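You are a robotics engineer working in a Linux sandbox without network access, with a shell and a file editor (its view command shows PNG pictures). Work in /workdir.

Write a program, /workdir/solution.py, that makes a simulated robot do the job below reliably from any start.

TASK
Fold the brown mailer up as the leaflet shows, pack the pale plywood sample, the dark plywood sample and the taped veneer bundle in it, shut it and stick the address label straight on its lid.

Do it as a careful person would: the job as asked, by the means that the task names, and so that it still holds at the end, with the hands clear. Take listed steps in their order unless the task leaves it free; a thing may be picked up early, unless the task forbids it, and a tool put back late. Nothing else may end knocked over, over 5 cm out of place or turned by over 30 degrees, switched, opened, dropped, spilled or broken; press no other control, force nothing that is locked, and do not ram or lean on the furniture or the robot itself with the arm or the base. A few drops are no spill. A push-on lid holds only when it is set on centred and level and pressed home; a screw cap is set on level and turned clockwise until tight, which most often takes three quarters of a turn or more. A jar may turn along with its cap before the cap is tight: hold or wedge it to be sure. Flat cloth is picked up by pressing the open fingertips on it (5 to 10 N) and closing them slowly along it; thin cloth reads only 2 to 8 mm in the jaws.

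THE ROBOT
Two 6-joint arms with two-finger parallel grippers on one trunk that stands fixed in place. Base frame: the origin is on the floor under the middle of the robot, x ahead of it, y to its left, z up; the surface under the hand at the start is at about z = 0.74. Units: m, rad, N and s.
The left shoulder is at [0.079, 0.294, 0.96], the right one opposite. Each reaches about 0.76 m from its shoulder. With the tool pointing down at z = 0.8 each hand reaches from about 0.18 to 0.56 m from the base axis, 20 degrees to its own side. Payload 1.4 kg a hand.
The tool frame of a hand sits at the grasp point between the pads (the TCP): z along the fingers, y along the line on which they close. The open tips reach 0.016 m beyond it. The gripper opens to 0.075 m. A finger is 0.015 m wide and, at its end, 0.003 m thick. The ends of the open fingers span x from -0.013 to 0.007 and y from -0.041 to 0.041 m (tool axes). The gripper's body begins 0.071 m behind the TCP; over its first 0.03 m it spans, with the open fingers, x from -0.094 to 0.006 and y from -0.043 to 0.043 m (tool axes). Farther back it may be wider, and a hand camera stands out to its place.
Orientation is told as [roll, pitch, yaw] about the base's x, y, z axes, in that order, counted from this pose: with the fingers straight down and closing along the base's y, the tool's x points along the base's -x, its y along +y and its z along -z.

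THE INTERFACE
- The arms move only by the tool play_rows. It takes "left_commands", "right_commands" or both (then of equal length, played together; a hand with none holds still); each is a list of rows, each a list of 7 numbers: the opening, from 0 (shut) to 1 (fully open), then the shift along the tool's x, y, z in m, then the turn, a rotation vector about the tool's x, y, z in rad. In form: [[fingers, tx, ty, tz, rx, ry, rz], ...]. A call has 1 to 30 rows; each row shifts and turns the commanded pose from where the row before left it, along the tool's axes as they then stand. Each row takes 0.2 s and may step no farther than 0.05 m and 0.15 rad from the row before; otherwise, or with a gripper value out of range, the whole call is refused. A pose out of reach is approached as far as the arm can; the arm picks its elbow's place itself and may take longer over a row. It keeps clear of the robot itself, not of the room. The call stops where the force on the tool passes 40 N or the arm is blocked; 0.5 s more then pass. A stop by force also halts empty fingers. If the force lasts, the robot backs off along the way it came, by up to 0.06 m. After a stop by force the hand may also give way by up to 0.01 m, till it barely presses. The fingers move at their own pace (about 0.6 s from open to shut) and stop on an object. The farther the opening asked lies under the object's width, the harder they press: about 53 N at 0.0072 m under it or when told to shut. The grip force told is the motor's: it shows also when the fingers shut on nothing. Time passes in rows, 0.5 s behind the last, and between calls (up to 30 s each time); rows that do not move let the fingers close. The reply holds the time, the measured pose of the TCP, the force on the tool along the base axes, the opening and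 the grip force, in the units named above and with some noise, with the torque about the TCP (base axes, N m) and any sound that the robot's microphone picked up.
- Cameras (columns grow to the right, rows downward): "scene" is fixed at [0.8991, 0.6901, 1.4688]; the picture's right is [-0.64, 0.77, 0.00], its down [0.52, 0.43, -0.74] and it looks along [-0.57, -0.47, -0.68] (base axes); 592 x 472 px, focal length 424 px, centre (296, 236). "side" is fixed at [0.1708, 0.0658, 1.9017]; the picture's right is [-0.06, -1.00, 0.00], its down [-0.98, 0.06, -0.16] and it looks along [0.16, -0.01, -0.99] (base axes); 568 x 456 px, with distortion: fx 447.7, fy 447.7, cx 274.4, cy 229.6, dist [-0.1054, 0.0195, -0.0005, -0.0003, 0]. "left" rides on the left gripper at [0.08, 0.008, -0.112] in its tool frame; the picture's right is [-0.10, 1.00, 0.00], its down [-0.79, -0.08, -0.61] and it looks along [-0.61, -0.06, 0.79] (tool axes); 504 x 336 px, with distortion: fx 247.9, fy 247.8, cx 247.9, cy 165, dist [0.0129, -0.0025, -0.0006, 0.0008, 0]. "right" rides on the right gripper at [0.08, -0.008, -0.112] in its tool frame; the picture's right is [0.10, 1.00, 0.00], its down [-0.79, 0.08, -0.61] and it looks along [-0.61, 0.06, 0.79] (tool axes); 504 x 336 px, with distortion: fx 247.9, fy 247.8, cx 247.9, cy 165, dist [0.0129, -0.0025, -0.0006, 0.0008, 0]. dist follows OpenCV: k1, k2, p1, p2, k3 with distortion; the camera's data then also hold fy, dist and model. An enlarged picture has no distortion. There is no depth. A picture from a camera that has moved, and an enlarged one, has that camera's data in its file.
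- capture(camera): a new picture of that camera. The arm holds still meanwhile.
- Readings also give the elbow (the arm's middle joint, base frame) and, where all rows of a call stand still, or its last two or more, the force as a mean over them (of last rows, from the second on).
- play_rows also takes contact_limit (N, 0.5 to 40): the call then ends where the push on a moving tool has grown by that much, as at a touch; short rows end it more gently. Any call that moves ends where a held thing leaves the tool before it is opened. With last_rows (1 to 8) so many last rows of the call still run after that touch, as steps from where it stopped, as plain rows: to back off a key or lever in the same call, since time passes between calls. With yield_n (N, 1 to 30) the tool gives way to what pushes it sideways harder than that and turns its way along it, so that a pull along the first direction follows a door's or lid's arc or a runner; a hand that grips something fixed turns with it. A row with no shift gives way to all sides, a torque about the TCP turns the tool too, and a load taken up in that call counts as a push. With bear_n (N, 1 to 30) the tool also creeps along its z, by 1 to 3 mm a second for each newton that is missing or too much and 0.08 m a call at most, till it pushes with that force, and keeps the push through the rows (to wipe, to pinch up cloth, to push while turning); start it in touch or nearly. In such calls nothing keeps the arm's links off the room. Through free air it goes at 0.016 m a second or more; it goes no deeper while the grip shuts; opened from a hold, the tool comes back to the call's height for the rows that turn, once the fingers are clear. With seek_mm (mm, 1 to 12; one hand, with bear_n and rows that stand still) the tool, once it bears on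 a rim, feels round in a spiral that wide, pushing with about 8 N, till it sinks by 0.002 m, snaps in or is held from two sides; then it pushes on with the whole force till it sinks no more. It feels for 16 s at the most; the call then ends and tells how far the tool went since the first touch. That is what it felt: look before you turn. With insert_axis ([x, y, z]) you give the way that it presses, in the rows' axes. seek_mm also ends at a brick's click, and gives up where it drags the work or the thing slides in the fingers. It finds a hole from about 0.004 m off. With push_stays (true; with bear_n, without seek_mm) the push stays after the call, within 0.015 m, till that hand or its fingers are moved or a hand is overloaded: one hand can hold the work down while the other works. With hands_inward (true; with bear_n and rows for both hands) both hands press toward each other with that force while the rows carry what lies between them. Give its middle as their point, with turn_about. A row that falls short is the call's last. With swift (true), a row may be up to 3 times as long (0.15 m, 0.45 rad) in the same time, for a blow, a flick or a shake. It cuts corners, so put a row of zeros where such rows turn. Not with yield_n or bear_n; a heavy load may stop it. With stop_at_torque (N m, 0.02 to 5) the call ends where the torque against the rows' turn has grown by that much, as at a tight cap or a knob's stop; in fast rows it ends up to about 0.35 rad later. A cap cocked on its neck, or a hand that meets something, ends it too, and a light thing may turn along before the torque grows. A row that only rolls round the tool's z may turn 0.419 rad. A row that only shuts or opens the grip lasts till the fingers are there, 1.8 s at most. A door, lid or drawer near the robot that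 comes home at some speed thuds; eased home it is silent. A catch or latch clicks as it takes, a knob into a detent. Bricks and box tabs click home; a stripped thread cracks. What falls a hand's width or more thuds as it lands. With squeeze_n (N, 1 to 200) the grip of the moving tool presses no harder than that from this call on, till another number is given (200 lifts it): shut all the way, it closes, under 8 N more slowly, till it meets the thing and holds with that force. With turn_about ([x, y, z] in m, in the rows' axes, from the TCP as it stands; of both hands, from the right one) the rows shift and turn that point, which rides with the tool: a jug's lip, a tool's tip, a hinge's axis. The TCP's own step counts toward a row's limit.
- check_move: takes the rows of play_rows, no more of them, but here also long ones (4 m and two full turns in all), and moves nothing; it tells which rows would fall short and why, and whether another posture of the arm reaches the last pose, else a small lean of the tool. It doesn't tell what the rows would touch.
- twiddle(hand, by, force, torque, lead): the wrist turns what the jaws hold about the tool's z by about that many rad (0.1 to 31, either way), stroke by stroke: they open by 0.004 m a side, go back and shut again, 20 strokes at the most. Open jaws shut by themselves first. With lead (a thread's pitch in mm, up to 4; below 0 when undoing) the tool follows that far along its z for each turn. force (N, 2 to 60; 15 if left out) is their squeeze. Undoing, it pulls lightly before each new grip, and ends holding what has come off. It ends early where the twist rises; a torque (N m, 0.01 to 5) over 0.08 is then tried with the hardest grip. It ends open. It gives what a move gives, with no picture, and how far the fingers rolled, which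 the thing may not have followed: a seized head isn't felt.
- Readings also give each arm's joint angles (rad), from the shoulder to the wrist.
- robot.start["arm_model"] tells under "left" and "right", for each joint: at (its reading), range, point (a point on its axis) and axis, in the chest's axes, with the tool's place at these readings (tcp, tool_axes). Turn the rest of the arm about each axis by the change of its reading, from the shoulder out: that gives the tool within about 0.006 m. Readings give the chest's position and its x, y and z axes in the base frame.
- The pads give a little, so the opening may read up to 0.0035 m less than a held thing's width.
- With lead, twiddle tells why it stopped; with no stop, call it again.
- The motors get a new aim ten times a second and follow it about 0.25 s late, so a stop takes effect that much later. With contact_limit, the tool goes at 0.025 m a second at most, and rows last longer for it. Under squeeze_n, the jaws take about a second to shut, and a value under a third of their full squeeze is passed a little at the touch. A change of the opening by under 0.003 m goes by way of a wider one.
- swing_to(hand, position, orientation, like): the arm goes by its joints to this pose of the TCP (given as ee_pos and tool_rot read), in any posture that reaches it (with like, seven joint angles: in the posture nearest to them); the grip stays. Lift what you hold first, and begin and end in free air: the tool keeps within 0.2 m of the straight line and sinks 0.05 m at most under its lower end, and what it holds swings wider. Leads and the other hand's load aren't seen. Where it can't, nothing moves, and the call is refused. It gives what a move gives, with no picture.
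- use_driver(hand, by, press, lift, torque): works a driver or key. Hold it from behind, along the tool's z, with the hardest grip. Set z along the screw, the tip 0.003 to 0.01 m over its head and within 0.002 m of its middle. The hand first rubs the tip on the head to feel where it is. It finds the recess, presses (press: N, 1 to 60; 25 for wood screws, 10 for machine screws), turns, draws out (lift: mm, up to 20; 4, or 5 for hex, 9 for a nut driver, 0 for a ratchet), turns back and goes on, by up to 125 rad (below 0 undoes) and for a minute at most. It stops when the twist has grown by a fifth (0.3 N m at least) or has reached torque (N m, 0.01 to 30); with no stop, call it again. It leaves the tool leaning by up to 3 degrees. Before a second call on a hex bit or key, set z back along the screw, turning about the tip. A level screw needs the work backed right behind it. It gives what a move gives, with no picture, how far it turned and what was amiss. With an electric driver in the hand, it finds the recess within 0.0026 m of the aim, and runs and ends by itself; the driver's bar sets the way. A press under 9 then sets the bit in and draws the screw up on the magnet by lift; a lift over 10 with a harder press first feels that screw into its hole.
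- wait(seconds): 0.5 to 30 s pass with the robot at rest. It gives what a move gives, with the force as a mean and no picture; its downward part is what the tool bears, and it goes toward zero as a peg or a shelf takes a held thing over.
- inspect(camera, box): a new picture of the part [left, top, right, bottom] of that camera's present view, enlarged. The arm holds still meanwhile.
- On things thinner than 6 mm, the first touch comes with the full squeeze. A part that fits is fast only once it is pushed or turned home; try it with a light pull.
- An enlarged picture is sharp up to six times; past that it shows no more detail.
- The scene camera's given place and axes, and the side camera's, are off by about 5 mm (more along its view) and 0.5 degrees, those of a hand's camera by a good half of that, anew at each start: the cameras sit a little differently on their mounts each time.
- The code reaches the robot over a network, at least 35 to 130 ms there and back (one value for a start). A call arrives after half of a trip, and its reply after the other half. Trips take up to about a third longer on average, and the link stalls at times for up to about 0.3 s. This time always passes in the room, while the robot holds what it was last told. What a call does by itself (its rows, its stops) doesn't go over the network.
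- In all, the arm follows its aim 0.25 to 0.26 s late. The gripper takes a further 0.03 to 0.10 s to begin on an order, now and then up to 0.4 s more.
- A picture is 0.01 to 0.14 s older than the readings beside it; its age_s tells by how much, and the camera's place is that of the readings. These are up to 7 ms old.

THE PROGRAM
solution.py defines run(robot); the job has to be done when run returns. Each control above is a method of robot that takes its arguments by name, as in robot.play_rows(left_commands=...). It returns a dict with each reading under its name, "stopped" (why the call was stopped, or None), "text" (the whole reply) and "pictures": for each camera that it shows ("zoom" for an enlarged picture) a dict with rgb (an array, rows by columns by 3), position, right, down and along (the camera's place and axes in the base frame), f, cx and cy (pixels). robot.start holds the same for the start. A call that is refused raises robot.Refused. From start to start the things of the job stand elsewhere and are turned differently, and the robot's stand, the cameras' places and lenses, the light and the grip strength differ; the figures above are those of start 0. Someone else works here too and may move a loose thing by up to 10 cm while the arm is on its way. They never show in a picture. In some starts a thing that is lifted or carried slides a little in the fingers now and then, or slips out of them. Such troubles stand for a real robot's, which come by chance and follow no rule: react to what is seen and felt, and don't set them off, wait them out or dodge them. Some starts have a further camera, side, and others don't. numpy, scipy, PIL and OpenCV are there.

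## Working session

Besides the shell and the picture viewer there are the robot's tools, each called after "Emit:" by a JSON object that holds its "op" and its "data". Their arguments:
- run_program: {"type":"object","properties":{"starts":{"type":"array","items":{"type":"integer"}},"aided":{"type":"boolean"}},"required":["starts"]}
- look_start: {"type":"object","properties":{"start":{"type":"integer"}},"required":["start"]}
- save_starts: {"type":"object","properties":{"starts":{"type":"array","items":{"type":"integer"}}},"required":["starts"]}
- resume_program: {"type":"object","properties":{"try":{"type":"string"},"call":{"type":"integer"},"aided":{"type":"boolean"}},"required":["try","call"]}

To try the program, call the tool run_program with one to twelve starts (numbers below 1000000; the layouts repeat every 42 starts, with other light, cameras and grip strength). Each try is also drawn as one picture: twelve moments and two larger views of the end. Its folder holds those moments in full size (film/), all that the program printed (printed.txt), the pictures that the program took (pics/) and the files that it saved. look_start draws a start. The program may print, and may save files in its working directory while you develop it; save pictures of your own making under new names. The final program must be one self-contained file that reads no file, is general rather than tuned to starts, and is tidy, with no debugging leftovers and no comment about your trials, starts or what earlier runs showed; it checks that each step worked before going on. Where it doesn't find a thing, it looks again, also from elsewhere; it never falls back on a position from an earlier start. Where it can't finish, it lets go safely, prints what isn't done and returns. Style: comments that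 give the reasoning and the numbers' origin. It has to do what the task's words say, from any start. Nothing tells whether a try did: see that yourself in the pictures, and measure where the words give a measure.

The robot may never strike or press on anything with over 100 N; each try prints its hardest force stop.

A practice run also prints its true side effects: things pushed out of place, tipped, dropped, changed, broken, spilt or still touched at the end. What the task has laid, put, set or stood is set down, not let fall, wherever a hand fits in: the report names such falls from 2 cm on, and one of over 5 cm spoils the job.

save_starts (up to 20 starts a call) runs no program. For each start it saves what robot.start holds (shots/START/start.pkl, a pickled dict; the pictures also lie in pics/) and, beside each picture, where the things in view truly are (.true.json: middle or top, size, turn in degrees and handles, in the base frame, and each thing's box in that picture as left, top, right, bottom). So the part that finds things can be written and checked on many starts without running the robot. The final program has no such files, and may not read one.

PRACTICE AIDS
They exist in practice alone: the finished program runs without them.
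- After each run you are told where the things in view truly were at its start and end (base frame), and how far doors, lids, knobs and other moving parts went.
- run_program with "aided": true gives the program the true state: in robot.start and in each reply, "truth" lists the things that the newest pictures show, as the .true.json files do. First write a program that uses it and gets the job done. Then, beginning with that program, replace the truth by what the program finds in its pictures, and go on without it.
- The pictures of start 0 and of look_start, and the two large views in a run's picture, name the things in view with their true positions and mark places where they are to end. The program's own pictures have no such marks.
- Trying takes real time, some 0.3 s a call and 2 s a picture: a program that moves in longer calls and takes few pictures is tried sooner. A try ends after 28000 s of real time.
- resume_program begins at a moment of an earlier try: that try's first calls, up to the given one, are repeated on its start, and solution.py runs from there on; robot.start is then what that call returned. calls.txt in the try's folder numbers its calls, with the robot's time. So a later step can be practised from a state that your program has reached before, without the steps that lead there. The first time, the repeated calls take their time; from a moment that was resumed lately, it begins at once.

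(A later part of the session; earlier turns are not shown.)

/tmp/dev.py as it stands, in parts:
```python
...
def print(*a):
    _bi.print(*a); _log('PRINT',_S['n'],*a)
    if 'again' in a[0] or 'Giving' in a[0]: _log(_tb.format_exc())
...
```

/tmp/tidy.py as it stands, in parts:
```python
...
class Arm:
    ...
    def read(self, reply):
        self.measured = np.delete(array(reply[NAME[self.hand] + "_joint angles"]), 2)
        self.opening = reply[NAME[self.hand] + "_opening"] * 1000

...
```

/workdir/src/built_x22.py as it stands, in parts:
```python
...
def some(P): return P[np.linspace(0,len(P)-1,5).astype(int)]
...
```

View /workdir/view/l29.png

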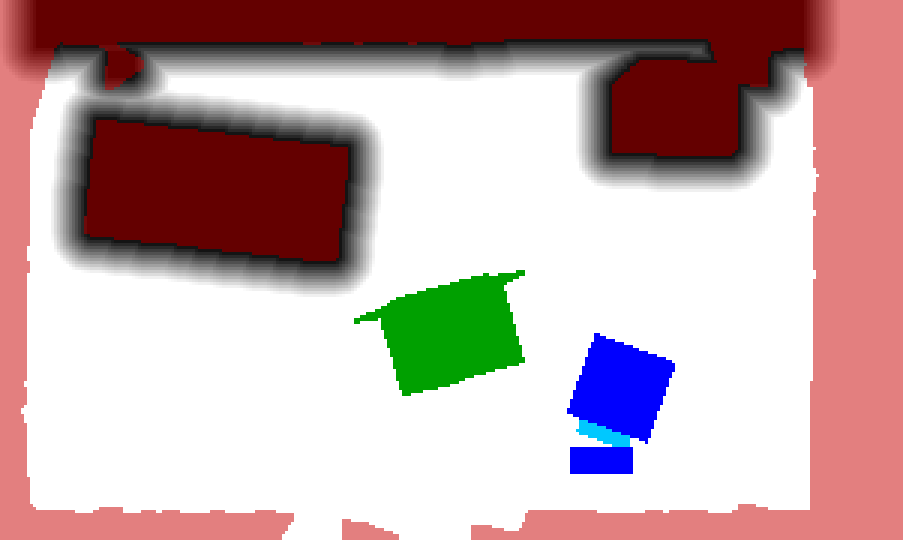

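View /workdir/view/s364.png

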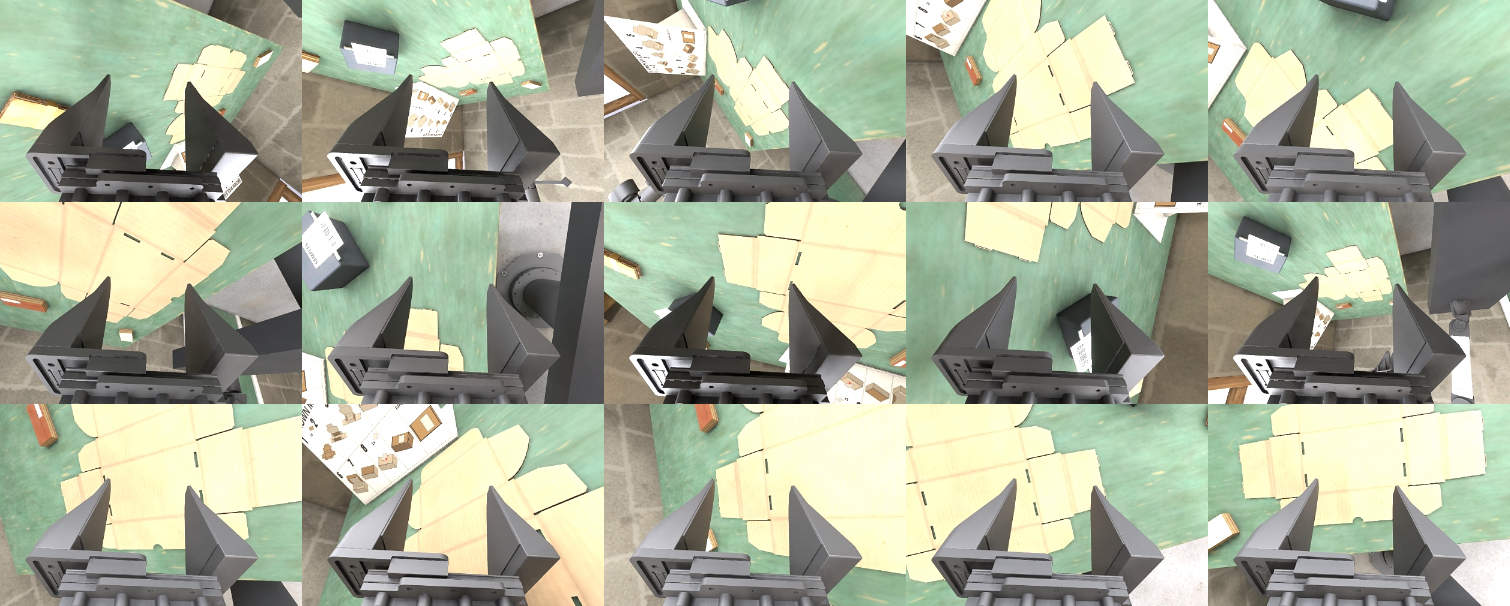

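```bash
cd /workdir; sed -n 1,270p tidy/t3_pictures.py; grep -n "is_card\|is_table\|hue\|cardness" tidy/t[4-9z]*.py
```

```text
# ======================================================================================================================
# Pictures and edges
# ======================================================================================================================

GREEN = array([98, 123, 100.0])  # each picture is balanced so that the table top has this colour


class View:
    """A picture and its camera, which is at p with axes R. spread is the doubt of that: 3 turns and 3 shifts."""

    def __init__(self, picture):
        self.p, self.R = array(picture["position"]) * 1000, frame(picture["along"], picture["right"])
        self.spread = np.r_[[rad(0.5)] * 3, 5, 5, 5]  # the task's figures for a fixed camera
        self.focal = array([picture["f"], picture.get("fy", picture["f"])])
        self.centre = array([picture["cx"], picture["cy"]])
        self.distortion = picture.get("dist", np.zeros(5))
        rgb = picture["rgb"].astype(np.float32)
        some = rgb[::4, ::4].reshape(-1, 3)
        green = some[(some[:, 1] > 1.1 * some[:, 0]) & (some[:, 1] > 1.05 * some[:, 2]) & (some[:, 1] > 45)]
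        if len(green) > 150:
            rgb = rgb * (GREEN / np.median(green, 0)).astype(np.float32)
        self.rgb = cv2.GaussianBlur(rgb, (0, 0), 0.7)  # against the grain
        self.size = array(rgb.shape[1::-1])
        self.open = np.ones(rgb.shape[:2], np.uint8)  # the pixels that nothing hides
        self.q = self.play = None  # the arm's state, for a hand's camera

    def moved(self, error):
        return expm(error[:3]) @ self.R, self.p + error[3:]

    def pixel(self, P, camera=None):
        """Where the points P are in the picture; camera is another pose (R, p) for it."""
        R, p = camera or (self.R, self.p)
        rays = (P - p) @ R
        U = (rays[..., :2] / np.maximum(rays[..., 2:], 5)).clip(-1.6, 1.6)
        k1, k2, p1, p2, _ = self.distortion
        if k1:
            x, y = U[..., 0], U[..., 1]
            square = x * x + y * y
            radial = 1 + k1 * square + k2 * square * square
            U = np.stack([x * radial + 2 * p1 * x * y + p2 * (square + 2 * x * x),
                          y * radial + p1 * (square + 2 * y * y) + 2 * p2 * x * y], -1)
        return U * self.focal + self.centre

    def sample(self, U, image=None):
        return cv2.remap(self.rgb if image is None else image, U[..., 0].astype(np.float32),
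                         U[..., 1].astype(np.float32), cv2.INTER_LINEAR, borderMode=cv2.BORDER_REPLICATE)

    def within(self, U):
        return ((U > 3) & (U < self.size - 4)).all(-1)

    def shows(self, P, U):
        """Whether the points P, at the pixels U, are in front of the camera and not hidden."""
        ahead = (P - self.p) @ self.R[:, 2] > 0.55 * norm(P - self.p, axis=-1)
        unhidden = self.sample(U[None] if U.ndim == 2 else U, self.open).reshape(U.shape[:-1]) > 0
        return self.within(U) & ahead & unhidden

    def hide(self, P):
        cv2.fillConvexPoly(self.open, cv2.convexHull(self.pixel(P).reshape(-1, 2).astype(np.int32)), 0)

    def normals(self, P, along, outward, camera=None):
        """The pixels of the edge points P and the edges' outward normals there."""
        U = self.pixel(P, camera)
        tangents = self.pixel(P + along, camera) - U
        N = tangents[:, ::-1] * [1, -1] / np.maximum(norm(tangents, axis=1), 1e-6)[:, None]
        return U, N * np.sign(dot(self.pixel(P + outward, camera) - U, N))[:, None]

    def find_edges(self, U, N, reach, contrast, fits, least):
        """Searches up to reach pixels from U along the normals N: which points have an edge, and where it is.

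        contrast(fall, inner) scores the fall of colour over 2 pixels; fits(inner, outer) tests the colours 3 pixels
        to either side.
        """
        offsets = np.arange(-reach - 3, reach + 3.1, 0.5)
        lines = U[:, None] + offsets[:, None] * N[:, None]
        colours = self.sample(lines)
        inner, outer = colours[:, :-12], colours[:, 12:]
        allowed = fits(inner, outer) & self.within(lines[:, 6:-6])
        off, found = peaks(offsets[6:-6], contrast(colours[:, 4:-8] - colours[:, 8:-4], inner), allowed, reach, least)
        return found, U + off[:, None] * N


def peaks(offsets, steps, allowed, reach, least):
    """Where on each line the step is strongest, nearer ones preferred, and which lines have one above least."""
    scores = np.where(allowed, steps, 0) * np.exp(-0.5 * (offsets / reach) ** 2)
    line, best = np.arange(len(scores)), np.clip(scores.argmax(1), 1, len(offsets) - 2)
    before, top, after = steps[line, best - 1], steps[line, best], steps[line, best + 1]
    vertex = 0.5 * (before - after) / np.minimum(before - 2 * top + after, -1e-6)  # of the parabola through these
    return offsets[best] + 0.5 * np.clip(vertex, -1, 1), scores[line, best] > least


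# Colours are told by ratios, which the light changes little. Card and wood are redder than green, the table is
# greener than red, and the label and its feeder have no hue.

def light(colour):
    return colour[..., 0] + colour[..., 1] + colour[..., 2] + 30


def warmth(colour):
    return (colour[..., 0] - colour[..., 1]) / light(colour)


def yellowness(colour):
    return (colour[..., 0] - colour[..., 2]) / light(colour)


def is_card(colour):
    return (warmth(colour) > 0.01) & (yellowness(colour) > 0.065) & (colour[..., 0] > 70)


def is_wood(colour):
    return (warmth(colour) > -0.005) & (yellowness(colour) > 0.05)


def is_table(colour):
    return (warmth(colour) < -0.04) & (colour[..., 1] > 1.08 * colour[..., 2])


def is_white(colour, least=125):
    return (colour.min(-1) > least) & (np.abs(yellowness(colour)) < 0.05)


def is_dark(colour):
    return (colour.max(-1) < 125) & (warmth(colour) > -0.035) & (yellowness(colour) < 0.03)


def robust_step(J, residuals, x, prior, scale):
    """The step from x that lessens the residuals, those beyond scale counting less and less, and its information.

    prior is the information on x about 0. Neighbouring edge points err alike, so each counts a quarter.
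    """
    step = 0 * x
    for _ in range(4):
        weights = 0.25 / (1 + ((residuals + J @ step) / scale) ** 2) ** 1.5 / scale ** 2
        information = J.T @ (J * weights[:, None])
        step = -np.linalg.solve(information + prior, J.T @ (weights * residuals) + prior @ x)
    return step, information


def settle(misfit, x, prior, scale):
    """Robust least squares of misfit(x). Gives the new x, the residuals and the information that they add."""
    residuals, nudges = misfit(x), 1e-3 / np.sqrt(np.diag(prior))
    J = np.stack([(misfit(x + e * nudge) - residuals) / nudge for e, nudge in zip(np.eye(len(x)), nudges)], 1)
    step, information = robust_step(J, residuals, x, prior, scale)
    return x + step, residuals + J @ step, information


def prior_of(*spreads):
    return np.diag(1 / np.concatenate(spreads) ** 2.0)


def placed(P, pose, z=TABLE):
    """Points of a thing that has this pose at height z, in the base frame."""
    return P @ rot(Z, pose[2]).T + [pose[0], pose[1], z]


# The balls of each limb: two fingers, the slide, the motor, the camera, the wrist, the forearm and the upper arm.
LIMBS = np.split(np.arange(len(RADIUS) + 2), np.cumsum([len(FINGER), len(FINGER), 12, 3, 3, 2, len(ON_FOREARM)]))


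def hide_arm(view, arm):
    """Marks the pixels that an arm may cover, limb by limb."""
    q = arm.measured + arm.cal[ZEROS]
    B = np.r_[balls(arm.hand, q, arm.opening), fk(arm.hand, q)[2][1:3]] + arm.cal[SHIFT]
    far = norm(B - view.p, axis=1)
    radii = np.r_[RADIUS, 55, 55] + np.minimum(0.05 * far, 16)
    ring = array([[np.cos(a), np.sin(a)] for a in rad(np.arange(0, 360, 30))]) @ view.R[:, :2].T
    for limb in LIMBS:
        ahead = limb[((B[limb] - view.p) @ view.R[:, 2] > radii[limb]) & (far[limb] > 60)]
        if len(ahead):
            view.hide(B[ahead, None] + radii[ahead, None, None] * ring)


# ======================================================================================================================
# The flat blank, and what it tells about the cameras and the arms
# ======================================================================================================================

SLOTS = [[(x * 95.4, y * 20), (x * 99.8, y * 20), (x * 99.8, y * 45.5), (x * 95.4, y * 45.5)]
         for x in (1, -1) for y in (1, -1)]  # in the base, for the tabs of the inner walls


def inside(outline, P):
    """Whether the points P lie within an outline: a ray from them crosses an odd number of its sides."""
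    starts = array(outline, float)
    ends = np.roll(starts, -1, 0)
    sides, x, y = ends - starts, P[:, :1], P[:, 1:2]
    crossing = starts[:, 0] + (y - starts[:, 1]) * sides[:, 0] / np.where(sides[:, 1] == 0, 1e-9, sides[:, 1])
    return (((starts[:, 1] > y) != (ends[:, 1] > y)) & (x < crossing)).sum(1) % 2 == 1


def on_card(P):
    return np.any([inside(panel[3], P) for panel in PANELS.values()], 0) & ~np.any([inside(s, P) for s in SLOTS], 0)


def borders():
    """Points 5 mm apart along each panel's border: their panel's number, their place and their outward normal."""
    rows = []
    for number, (name, (_, _, _, outline)) in enumerate(PANELS.items()):
        for ring in [outline] + SLOTS * (name == "base"):
            for start, end in zip(array(ring, float), np.roll(array(ring, float), -1, 0)):
                length = norm(end - start)
                if length < 3:
                    continue
                count = max(1, int(length / 5))
                P = start + (end - start) * ((np.arange(count) + 0.5) / count)[:, None]
                outward = array([end[1] - start[1], start[0] - end[0]]) / length
                if inside(ring, P[:1] + 0.3 * outward)[0] == (ring is outline):
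                    outward = -outward
                rows += [(number, (*p, 0), (*outward, 0)) for p in P]
    return map(array, zip(*rows))


BORDER_PANEL, BORDER, BORDER_OUT = borders()
CUT = ~on_card(BORDER + 1.2 * BORDER_OUT)  # the cut edges, as against the creases


def blank_edges(pose):
    """The upper cut edges of the flat blank in the base frame, and their outward normals."""
    return placed(BORDER[CUT] + 3 * Z, pose), BORDER_OUT[CUT] @ rot(Z, pose[2]).T


def match_blank(view, pose, camera, reach):
    """Which cut edges of the flat blank are found, where, and their normals. Slits count once the fit is close."""
    P, outward = blank_edges(pose)
    U, N = view.normals(P, np.cross(Z, outward), outward, camera)
    found, E = view.find_edges(U, N, reach, lambda fall, inner: fall[..., 0] / (inner[..., 0] + 20),
                               lambda inner, outer: is_card(inner) & (is_table(outer) | is_card(outer) & (reach < 5)),
                               0.06)
    return found, E[found], N[found]


def find_blank(views):
    """The pose of the flat blank, and a score up to 1.

    Its shape is slid and turned over the pictures as laid on the table, then fitted to the edges together with the
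    cameras' errors.
    """
    xs, ys = np.meshgrid(np.arange(-100, 1000, 5), np.arange(-650, 650, 5), indexing="ij")
    cells, votes = np.stack([xs, ys, np.full(xs.shape, TABLE)], -1), 0
    for view in views:
        U = view.pixel(cells)
        colours, seen = view.sample(U), view.within(U) & ((cells - view.p) @ view.R[:, 2] > 50)
        votes = votes + (is_card(colours) * 1.0 - is_table(colours)) * seen
    votes = np.clip(votes, -1, 1).astype(np.float32)
    patch = np.stack(np.meshgrid(*[np.arange(-350, 351, 5.0)] * 2, indexing="ij"), -1)
    card = on_card(patch.reshape(-1, 2)).reshape(patch.shape[:2]).astype(np.float32)
    template, middle, matches = 2 * card - cv2.dilate(card, np.ones((13, 13))), len(patch) // 2, []
    for yaw in range(0, 360, 3):
        scores = cv2.matchTemplate(votes, turned(template, yaw), cv2.TM_CCORR)
        i, j = np.unravel_index(scores.argmax(), scores.shape)
        matches.append((scores.max(), *cells[i + middle, j + middle, :2], (yaw + 270) % 360 - 270))
    score, *pose = max(matches)

    def misfit(x):
        P = blank_edges(pose + x[:3])[0]
        return np.concatenate([dot(view.pixel(P[found], view.moved(error)) - E, N)
                               for view, error, (found, E, N) in zip(views, x[3:].reshape(-1, 6), edges)])

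    x = np.zeros(3 + 6 * len(views))
    for reach in (24, 16, 10, 6, 4, 3):
        edges = [match_blank(view, pose + x[:3], view.moved(error), reach)
                 for view, error in zip(views, x[3:].reshape(-1, 6))]
        x = settle(misfit, x, prior_of([20, 20, 5], *(view.spread for view in views)), max(0.5, reach / 4))[0]
    return pose + x[:3], score / np.abs(template).sum()


def turned(template, yaw):
    middle = len(template) // 2
    return cv2.warpAffine(template, cv2.getRotationMatrix2D((middle, middle), float(yaw), 1), template.shape)


tidy/t4_table.py:63:    wood, table = laid_out(views, TABLE + SAMPLE[2], is_wood, is_table)
tidy/t4_table.py:117:                     lambda inner, outer: is_wood(inner) & is_table(outer))
tidy/t4_table.py:184:        bare = np.any([laid_out([view], TABLE, is_table)[0] > 0.5 for view in views], 0)
tidy/t5_shape.py:118:    vote = cv2.resize((is_wood(view.rgb) * 1.0 - is_table(view.rgb)).astype(np.float32) * view.open, None, fx=0.5,
```

```bash
cd /workdir; cat tidy/t5_shape.py | sed -n 1,150p; sed -n 1,176p tidy/t4_table.py
```

```text
# ======================================================================================================================
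# The mailer's shape in the pictures
# ======================================================================================================================

# A state of the mailer is an array of these. CREASES is the order in which they are searched: big panels first.
UNKNOWNS = ["x", "y", "yaw", "tilt", *list(PANELS)[1:]]
CREASES = ["bw", "fw", "l", "tf", *(side + panel for panel in ("ow", "fe", "be", "lw", "iw") for side in "rl")]
RANGES = {"fw": (0, 120), "bw": (0, 100), "l": (-40, 104), "tf": (-12, 124), "fe": (-44, 150), "be": (-44, 150),
          "ow": (0, 104), "lw": (-12, 140)}
LATCHED = {"ow": 90, "wt": 82, "iw": 96, "fe": 90, "be": 90}  # the angles of a side whose tabs are home
CORNERS = [np.c_[panel[3], np.full(len(panel[3]), 1.5)] for panel in PANELS.values()]


def panel_map():
    """The number of the panel at each mm of the flat blank, or -1; the blank's origin is at 256, 160."""
    numbers = np.full((512, 512), -1, np.int8)
    for number, panel in enumerate(PANELS.values()):
        cv2.fillPoly(numbers, [np.round((array(panel[3]) + [256, 160])[:, ::-1] * 8).astype(np.int32)], number, shift=3)
    return numbers


def beyond_borders():
    """For each border point, the number of the panel beyond its crease, or -1 at a cut edge."""
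    beyond = PANEL_AT[tuple(np.round((BORDER + 1.6 * BORDER_OUT)[:, :2] + [256, 160]).astype(int).T)]
    parents = array([list(PANELS).index(panel[0] or "base") for panel in PANELS.values()])
    hinged = (parents[beyond] == BORDER_PANEL) | (parents[BORDER_PANEL] == beyond)
    return np.where((beyond >= 0) & hinged & (beyond != BORDER_PANEL), beyond, -1)


PANEL_AT = panel_map()
BEYOND = beyond_borders()
RIM = np.flatnonzero((BEYOND > BORDER_PANEL) | (BEYOND < 0))  # the border points, with each crease once


def state_of(rig):
    return array([*rig.pose(), *map(rig.angles.get, UNKNOWNS[3:])])


def angles_of(state, latched):
    """The angles of a state. What reads nearly flat is flat, but for the lid and the ears, which may bend backward."""
    angles = {name: float(a) for name, a in zip(UNKNOWNS[3:], state[3:])}
    for name, a in angles.items():
        if abs(a) < (4 if name == "tilt" else 9) and name != "l" and name[1:] not in ("fe", "be"):
            angles[name] = 0
    if angles["l"] > 85:  # the tuck flap is out of sight
        angles["tf"] = 80
    return {**angles, **{side + panel: a for side in latched for panel, a in LATCHED.items()}}


def angle_in(state, name):
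    return state[UNKNOWNS.index(name)]


def changed(state, **angles):
    state = state.copy()
    for name, a in angles.items():
        state[UNKNOWNS.index(name)] = a
    return state


def shape(state):
    """The rotations and shifts of all panels in the base frame."""
    Rs, shifts = zip(*fold(dict(zip(UNKNOWNS[3:], state[3:]))).values())
    return rot(Z, state[2]) @ array(Rs), placed(array(shifts), state)


def border_points(Rs, shifts, which):
    panels = BORDER_PANEL[which]
    return np.einsum("nij,nj->ni", Rs[panels], BORDER[which] + 1.5 * Z) + shifts[panels]


class Outline:
    """Some border points of the mailer in a state: P, in the middle of the card, and the directions there."""

    def __init__(self, state, which):
        self.Rs, self.shifts = shape(state)
        self.which, self.P = which, border_points(self.Rs, self.shifts, which)
        own = self.Rs[BORDER_PANEL[which]]
        self.outward, self.normal = np.einsum("nij,nj->ni", own, BORDER_OUT[which]), own[:, :, 2]
        self.along = np.cross(self.normal, self.outward)

    def seen(self, view):
        """The points that are on the card's silhouette in a view, and that no panel hides.

        Gives their numbers, their steps from the middle of the card to the silhouette, its outward directions, their
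        weights (an edge seen end on counts little), and whether there is more card behind them.
        """
        own, beyond = BORDER_PANEL[self.which], BEYOND[self.which]
        eye = np.einsum("nji,nj->ni", self.Rs, view.p - self.shifts) - 1.5 * Z  # in each panel's frame
        index = np.flatnonzero((beyond < 0) | (eye[own, 2] * eye[beyond, 2] < 0))
        P, normal, outward = self.P[index], self.normal[index], self.outward[index]
        rays = P - view.p
        steep, flat = dot(rays, normal), dot(rays, outward)
        across = np.hypot(steep, flat)
        weights = across / np.sqrt(dot(rays, rays))
        away = (np.abs(steep) / across)[:, None] * outward - (np.sign(steep) * flat / across)[:, None] * normal
        steps = away * np.where(beyond[index] < 0, 1.5 * np.abs(flat) / across, 1.5)[:, None]
        # The ray to a point just outside meets each panel's plane at a depth: 0 at the point, 1 at the eye.
        origins = np.einsum("nji,nj->in", self.Rs, self.shifts) + [[0], [0], [1.5]]
        turned_in = self.Rs.transpose(2, 0, 1).reshape(-1, 3) @ (P + steps + away).T
        x, y, z = turned_in.reshape(3, len(eye), -1) - origins[..., None]
        depth = z / (z - eye[:, 2:] + 1e-9)
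        met = PANEL_AT[(x + depth * (eye[:, :1] - x) + 256.5).clip(0, 511).astype(int),
                       (y + depth * (eye[:, 1:2] - y) + 160.5).clip(0, 511).astype(int)] == np.arange(len(eye))[:, None]
        keep = ~(met & (depth > -0.003) & (depth < 1)).any(0) & (weights > 0.3)
        return index[keep], steps[keep], away[keep], weights[keep], (met & (depth < 0)).any(0)[keep]


def prepare(view, samples, clutter):
    """Adds maps for scoring to a view.

    tint is the brightness and the warmth, vote (at half size) is 1 for card and -1 for table, and edges tells how near
    an edge of each of eight directions is.
    """
    for block in samples:
        view.hide(block.centre + CUBE * (block.half + 3) @ block.R.T)
    view.tint = np.stack([np.log(light(view.rgb)), 4 * warmth(view.rgb)], -1)
    vote = cv2.resize((is_wood(view.rgb) * 1.0 - is_table(view.rgb)).astype(np.float32) * view.open, None, fx=0.5,
                      fy=0.5, interpolation=cv2.INTER_AREA)
    # Brown things off the table, or among the clutter, aren't the mailer.
    v, u = np.indices(vote.shape) * 2
    rays = np.concatenate([(np.stack([u, v], -1) - view.centre) / view.focal, np.ones((*u.shape, 1))], -1) @ view.R.T
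    rays /= np.maximum(-rays[..., 2:], 0.01)
    on_table, above_it = (view.p + rays * (view.p[2] - TABLE - z) for z in (0, 100))
    view.vote = np.minimum(vote, (lookup(clutter.table, on_table) > 0) & (lookup(clutter.gap, above_it) > 0))
    # An edge is a slope of the tint of some 2.5 % a pixel, much steeper across it than along it.
    dx, dy = (cv2.Sobel(view.tint, -1, *order, scale=1 / 8 / 0.025) for order in ((1, 0), (0, 1)))
    slopes = [cv2.magnitude(*cv2.split(cv2.addWeighted(dx, np.cos(a), dy, np.sin(a), 0)))
              for a in np.arange(8) * np.pi / 8]
    edges = [(slopes[i] - 1.2 * slopes[i - 4] - 0.5).clip(0, 1) for i in range(8)]
    view.edges = array([cv2.GaussianBlur(cv2.dilate(edge, np.ones((3, 3))), (7, 7), 1.5) for edge in edges])


def cover(views, state):
    """The area (square mm) of card, less that of table, that the mailer in this state would cover in the pictures."""
    outlines = [corners @ R.T + shift for corners, R, shift in zip(CORNERS, *shape(state))]
    P, ends, total = np.vstack(outlines), np.cumsum([0, *map(len, outlines)]), 0
    for view in views:
        mask = np.zeros(view.vote.shape, np.uint8)
        U = (view.pixel(P) * 4 - 1.5).astype(np.int32)  # in eighths of the pixels of the vote
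        for start, end in zip(ends, ends[1:]):
            cv2.fillPoly(mask, [U[start:end]], 1, shift=3)
        pixel_size = 2 * norm(P[0] - view.p) / view.focal[0]
        total += cv2.mean(view.vote, mask)[0] * cv2.countNonZero(mask) * pixel_size ** 2
    return total


def traced(views, state):
    """How much of the silhouette lies on edges, how much would by chance, and how much is in view (in 15 mm)."""
    outline, sums = Outline(state, RIM[::3]), np.zeros(3)
# ======================================================================================================================
# The things on the table
# ======================================================================================================================

CELL = 5  # the table is mapped in cells of this size
GRID = np.stack(np.meshgrid(np.arange(100, 1000, CELL), np.arange(-750, 751, CELL), [0.0], indexing="ij"), -1)[:, :, 0]
SAMPLES = ("first sample", "second sample", "third sample")  # they are of one size, so it is no matter which is which
SAMPLE, LABEL = array([50, 24, 9.0]), array([33, 45, 0.0])  # half their sides
LABEL_Z = 815.0  # the height at which the feeder offers the label
HELD = 32  # the jaws take the label this far from its middle, on the end that juts out of the feeder


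def lookup(cells, P):
    """The values of a map at the points P."""
    return cells[tuple(np.clip(((P[..., k] - GRID[0, 0, k]) / CELL + 0.5).astype(int), 0, cells.shape[k] - 1)
                       for k in (0, 1))]


def depth_in(cells):
    """How far each of the marked cells is from the nearest unmarked one."""
    return cv2.distanceTransform(cells.astype(np.uint8), cv2.DIST_L2, 5) * CELL


def footprint(rig, grow=0):
    """The cells that the mailer covers, seen from above, and those within grow of it."""
    cells = np.zeros(GRID.shape[:2], np.uint8)
    for name, (R, shift) in fold(rig.angles).items():
        P = placed(array([[x, y, 0] for x, y in PANELS[name][3]]) @ R.T + shift, rig.pose())
        cv2.fillPoly(cells, [np.round((P - GRID[0, 0])[:, 1::-1] / CELL).astype(np.int32)], 1)
    return depth_in(1 - cells) <= grow


def borders_of(angles):
    """Points 15 mm apart along all borders of the panels, in the mailer's frame."""
    return np.vstack([BORDER[BORDER_PANEL == number][::3] @ R.T + shift
                      for number, (R, shift) in enumerate(fold(angles).values())])


def laid_out(views, z, *tests):
    """For each test of colour, a map of the share of the views that pass it at height z; closer views count more."""
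    P, passed, total = GRID + z * Z, 0, 1e-9
    for view in views:
        U = view.pixel(P)
        colours, weights = view.sample(U), view.shows(P, U) * (view.p[2] - z) / norm(P - view.p, axis=-1) ** 2
        passed, total = passed + array([test(colours) for test in tests]) * weights, total + weights
    return (passed / total).astype(np.float32)


def rectangle(half, centre=(0, 0)):
    patch = np.stack(np.meshgrid(*[np.arange(-120, 121, CELL)] * 2, indexing="ij"), -1)
    return (np.abs(patch - centre) <= half).all(-1).astype(np.float32)


def match(layers, yaws):
    """Lays templates over their maps, given in pairs: the best score at each cell, up to 1 a pair, and its yaw."""
    scores = array([sum(cv2.filter2D(cells, -1, turned(template, yaw) / template.sum(), borderType=cv2.BORDER_CONSTANT)
                        for cells, template in layers) for yaw in yaws])
    return scores.max(0), array(yaws)[scores.argmax(0)]


def find_samples(views, mailer):
    """The poses of blocks of wood with table round them, off the cells of the mailer; the surer ones first."""
    wood, table = laid_out(views, TABLE + SAMPLE[2], is_wood, is_table)
    wood[mailer], table[mailer] = 0, 0.7
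    scores, yaws = match([(wood - table, rectangle((50, 22))),
                          (table - wood, rectangle((72, 47)) - rectangle((57, 32)))], range(0, 180, 6))
    scores[mailer] = 0
    found = []
    while scores.max() > 1:
        best = np.unravel_index(scores.argmax(), scores.shape)
        found.append(array([*GRID[best][:2], yaws[best]]))
        scores[norm(GRID - GRID[best], axis=-1) < 50] = 0
    return found


def find_label(views):
    """The pose of the white label on the dark feeder, whose body reaches out behind it, and a score up to 2."""
    white, dark = laid_out(views, LABEL_Z, is_white, is_dark)
    scores, yaws = match([(white - 0.5 * dark, rectangle((30, 42))),
                          (dark - white, rectangle((55, 52), (0, 38)) * (1 - rectangle((38, 50))))], range(-270, 90, 5))
    best = np.unravel_index(scores.argmax(), scores.shape)
    return array([*GRID[best][:2], yaws[best]]), scores[best]


CUBE = array(list(np.ndindex(2, 2, 2))) * 2 - 1  # the corners


def fit_block(views, pose, half, z, contrast, fits, reaches=(12, 8, 5, 3, 3)):
    """Fits a block's outline to the pictures. Gives its pose and the share of its outline that was found."""
    def misfit(x):
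        return np.concatenate([dot(view.pixel(placed(P, pose + x, z)) - E, N) for view, P, E, N in edges])

    corners, shares, x = CUBE * half, np.linspace(0.12, 0.88, 12)[:, None, None], np.zeros(3)
    for reach in reaches:
        edges, shown, R = [], 0, rot(Z, pose[2] + x[2])
        for view in views:
            U = view.pixel(placed(corners, pose + x, z)).astype(np.float32)
            hull = corners[cv2.convexHull(U, returnPoints=False)[:, 0]]
            sides = np.roll(hull, -1, 0) - hull
            level = norm(sides, axis=1) > 30  # the upright edges are too short
            own = (hull[level] + shares * sides[level]).reshape(-1, 3)
            P, along = placed(own, pose + x, z), np.tile(sides[level], (len(shares), 1))
            U, N = view.normals(P, along @ R.T / 50, own @ R.T / 50)
            found, E = view.find_edges(U, N, reach, contrast, fits, 0.04)
            visible = view.shows(P, U)
            edges.append((view, own[found & visible], E[found & visible], N[found & visible]))
            shown += visible.sum()
        x, residuals, _ = settle(misfit, x, prior_of([25, 25, 20]), max(0.7, reach / 4))
    return pose + x, (np.abs(residuals) < 1.5).sum() / max(shown, 24)


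def fit_sample(views, pose):
    def greening(fall, inner):
        return (fall[..., 0] - fall[..., 1] + 0.3 * np.abs(fall[..., 0])) / (inner.mean(-1) + 20)

    return fit_block(views, pose, SAMPLE, TABLE + SAMPLE[2], greening,
                     lambda inner, outer: is_wood(inner) & is_table(outer))


def paling(fall, inner):
    """The label's edge shows best in blue, of which card, table and feeder have little."""
    return fall[..., 2] / (inner[..., 2] + 20)


def ends_paper(inner, outer):
    return is_white(inner, 110) & ~is_white(outer, 110)


def fit_label(views, pose):
    """Fits the label on its feeder."""
    return fit_block(views, pose, LABEL, LABEL_Z, paling, lambda inner, outer: (inner.min(-1) > 110) & ~is_white(outer),
                     (8, 5, 3, 3))


def sheet(grip, x, P):
    """Where the points P of a label are that hangs from the jaws; grip tells where they are and how it should hang.

    x is how it does hang: its shift along the axes grip.R, its turn about them, and how far it bends over 90 mm.
    """
    length = P[:, 1] + HELD
    bend = rad(x[6]) / 90 * length
    curved = np.c_[P[:, 0], length * np.sinc(bend / np.pi), -length * bend / 2]
    return (curved @ expm(rad(x[3:6])).T + x[:3]) @ grip.R.T + grip.p


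SHEET_BORDER, SHEET_ALONG = np.split(
    array([[side * LABEL[0], y, 0, *Y] for side in (1, -1) for y in range(-38, 43, 5)]
          + [[x, side * LABEL[1], 0, *X] for side in (1, -1) for x in range(-29, 30, 5)]), 2, 1)


def fit_sheet(views, grip):
    """Fits the hanging label to the pictures from several first guesses: its x and the share of its outline found."""
    def misfit(x):
        return np.concatenate([dot(view.pixel(sheet(grip, x, P)) - E, N) / zoom for view, P, E, N, zoom in edges])

    best, best_share = np.zeros(7), 0
    for droop, skew in ((-8, 0), (-8, 12), (-8, -12), (-24, 0), (8, 0)):
        x = array([0, 0, 0, droop, 0, skew, 0.0])
        for reach in (20, 14, 9, 6, 4, 3, 3):
            edges, shown, P = [], 0, sheet(grip, x, SHEET_BORDER)
            for view in views:
                U, N = view.normals(P, sheet(grip, x, SHEET_BORDER + SHEET_ALONG) - P,
                                    sheet(grip, x, 1.02 * SHEET_BORDER) - P)
                pixels = max(2, round(reach * view.focal[0] / norm(grip.p - view.p) / 1.5))  # reach is in 2/3 mm
                found, E = view.find_edges(U, N, pixels, paling, ends_paper, 0.06)
                visible = view.shows(P, U)
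                found &= visible
                edges.append((view, SHEET_BORDER[found], E[found], N[found], pixels / reach))
                shown += visible.sum()
            x, residuals, _ = settle(misfit, x, prior_of([6, 6, 3, 14, 8, 12, 15]), max(0.7, reach / 4))
        share = (np.abs(residuals) < 1.5).sum() / max(shown, 40)
        if share > best_share:
            best, best_share = x, share
    return best, best_share
```

```bash
cd /workdir; export OMP_NUM_THREADS=1; cat > /tmp/d5.py <<'E'
exec(open('/workdir/tools/r2.py').read())
def stat(f):
    rgb=cv2.imread(f)[...,::-1].astype(np.float32); some = rgb[::4, ::4].reshape(-1, 3)
    green = some[(some[:, 1] > 1.1 * some[:, 0]) & (some[:, 1] > 1.05 * some[:, 2]) & (some[:, 1] > 45)]
    cl=some[some[:,0]>=250]
    return np.median(green,0) if len(green) else None,len(cl)/len(some),(np.percentile(cl,[10,50,90],axis=0).tolist() if len(cl) else None)
for f in sorted(glob.glob('/workdir/runs/074_start364/pics/*right.png')): print(f[-13:],*stat(f))
for d in sorted(glob.glob('/workdir/runs/07[34]_start*')):
    s=d[-12:]
    for c in ('scene','side','left','right'):
        fs=sorted(glob.glob(d+f'/pics/*{c}.png'))[:10]
        if fs:
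            st=[stat(f) for f in fs]; k=int(np.argmax([x[1] for x in st])); s+=f' | {c[:2]} G{np.median([x[0][1] for x in st if x[0] is not None]):.0f} clip{st[k][1]:.2f}'+(f' {np.int32(st[k][2][1])}' if st[k][1]>.02 else '')
    print(s)
E
python3 /tmp/d5.py
```

```text
000_right.png [165. 199. 168.] 0.07530234315948602 [[253.0, 239.0, 186.0], [255.0, 254.0, 205.0], [255.0, 255.0, 253.0]]
037_right.png [170. 206. 174.] 0.09183673469387756 [[254.0, 251.0, 197.0], [255.0, 255.0, 217.0], [255.0, 255.0, 255.0]]
039_right.png [187. 225. 190.] 0.13199168556311414 [[254.0, 254.0, 229.0], [255.0, 255.0, 253.0], [255.0, 255.0, 255.0]]
042_right.png [167.  203.  170.5] 0.13652683295540438 [[254.0, 254.0, 215.0], [255.0, 255.0, 234.0], [255.0, 255.0, 255.0]]
044_right.png [171. 208. 175.] 0.26511715797430085 [[254.0, 253.0, 206.0], [255.0, 255.0, 216.0], [255.0, 255.0, 253.0]]
046_right.png [162. 197. 166.] 0.16232048374905517 [[254.0, 254.0, 208.0], [255.0, 255.0, 218.0], [255.0, 255.0, 255.0]]
049_right.png [145. 178. 146.] 0.3363567649281935 [[253.0, 229.0, 182.0], [255.0, 243.0, 193.0], [255.0, 254.0, 205.0]]
051_right.png [165. 199. 169.] 0.07445200302343159 [[253.0, 247.0, 196.0], [255.0, 254.0, 222.0], [255.0, 255.0, 255.0]]
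054_right.png [173. 207. 177.] 0.35534769463340893 [[254.0, 243.0, 193.0], [255.0, 254.0, 206.0], [255.0, 255.0, 231.0]]
056_right.png [148. 180. 152.] 0.1301965230536659 [[254.0, 245.0, 196.0], [255.0, 255.0, 209.0], [255.0, 255.0, 255.0]]
059_right.png [167. 203. 171.] 0.10430839002267574 [[254.0, 254.0, 215.0], [255.0, 255.0, 252.0], [255.0, 255.0, 255.0]]
062_right.png [152. 186. 154.] 0.4074074074074074 [[254.0, 245.0, 195.0], [255.0, 254.0, 209.0], [255.0, 255.0, 220.0]]
064_right.png [170. 205. 175.] 0.4309334845049131 [[254.0, 236.0, 188.0], [255.0, 254.0, 210.0], [255.0, 255.0, 255.0]]
066_right.png [150. 185. 152.] 0.3855820105820106 [[254.0, 250.0, 199.0], [255.0, 255.0, 219.0], [255.0, 255.0, 228.0]]
069_right.png [173. 208. 176.] 0.39965986394557823 [[254.0, 247.0, 197.0], [255.0, 254.0, 207.0], [255.0, 255.0, 227.0]]
071_right.png [168. 203. 170.] 0.393140589569161 [[254.0, 250.0, 200.0], [255.0, 255.0, 220.0], [255.0, 255.0, 242.0]]
073_start348 | sc G103 clip0.00 | si G122 clip0.03 [255 255 255] | le G124 clip0.01 | ri G119 clip0.01
073_start349 | sc G123 clip0.05 [255 254 254] | si G132 clip0.04 [255 255 255] | le G118 clip0.03 [255 253 209] | ri G126 clip0.02
073_start350 | sc G123 clip0.03 [255 255 255] | si G136 clip0.04 [255 255 254] | le G126 clip0.02 [255 254 223] | ri G124 clip0.01
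073_start351 | sc G104 clip0.00 | si G109 clip0.00 | le G94 clip0.00 | ri G117 clip0.04 [255 249 237]
073_start352 | sc G140 clip0.08 [255 239 210] | si G135 clip0.02 [252 252 252] | le G114 clip0.00 | ri G128 clip0.04 [252 222 177]
073_start353 | sc G108 clip0.02 | si G124 clip0.05 [255 255 255] | le G122 clip0.01 | ri G152 clip0.09 [255 232 184]
073_start354 | sc G136 clip0.04 [255 255 255] | si G116 clip0.01 | le G118 clip0.00 | ri G120 clip0.03 [255 255 255]
073_start355 | sc G148 clip0.09 [255 254 247] | si G117 clip0.01 | le G110 clip0.01 | ri G104 clip0.00
073_start356 | sc G102 clip0.00 | si G128 clip0.00 | le G131 clip0.01 | ri G135 clip0.00
073_start357 | sc G129 clip0.05 [255 255 255] | si G139 clip0.05 [255 254 245] | le G118 clip0.00 | ri G136 clip0.00
073_start358 | sc G113 clip0.00 | si G117 clip0.02 | le G109 clip0.00 | ri G116 clip0.00
073_start359 | sc G119 clip0.04 [255 255 255] | si G152 clip0.13 [255 251 234] | le G118 clip0.05 [255 252 242] | ri G136 clip0.19 [255 217 170]
074_start360 | sc G111 clip0.01 | si G118 clip0.04 [255 253 248] | le G113 clip0.00 | ri G123 clip0.01
074_start362 | sc G138 clip0.04 [255 255 255] | si G111 clip0.02 | le G116 clip0.02 | ri G114 clip0.01
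074_start363 | sc G130 clip0.05 [255 255 254] | si G141 clip0.03 [255 255 255] | le G124 clip0.01 | ri G120 clip0.00
074_start364 | sc G120 clip0.01 | si G134 clip0.06 [255 245 233] | le G124 clip0.02 [255 255 253] | ri G201 clip0.36 [255 254 206]
074_start365 | sc G120 clip0.00 | si G115 clip0.01 | le G126 clip0.01 | ri G128 clip0.04 [255 255 255]
074_start366 | sc G110 clip0.00 | si G144 clip0.06 [255 254 248] | le G118 clip0.01 | ri G98 clip0.00
074_start367 | sc G118 clip0.00 | si G130 clip0.03 [255 255 255] | le G126 clip0.08 [255 239 195] | ri G118 clip0.02 [255 255 255]
074_start368 | sc G118 clip0.02 | si G110 clip0.01 | le G114 clip0.00 | ri G120 clip0.01
074_start369 | sc G105 clip0.00 | si G136 clip0.04 [255 255 255] | le G136 clip0.00 | ri G118 clip0.01
074_start370 | sc G116 clip0.00 | si G136 clip0.02 [255 255 254] | le G111 clip0.00 | ri G126 clip0.03 [255 255 253]
074_start371 | sc G118 clip0.05 [255 255 255] | si G124 clip0.03 [255 255 255] | le G139 clip0.05 [255 230 180] | ri G120 clip0.01
074_start372 | sc G112 clip0.01 | si G125 clip0.03 [255 255 255] | le G104 clip0.00 | ri G94 clip0.00
```

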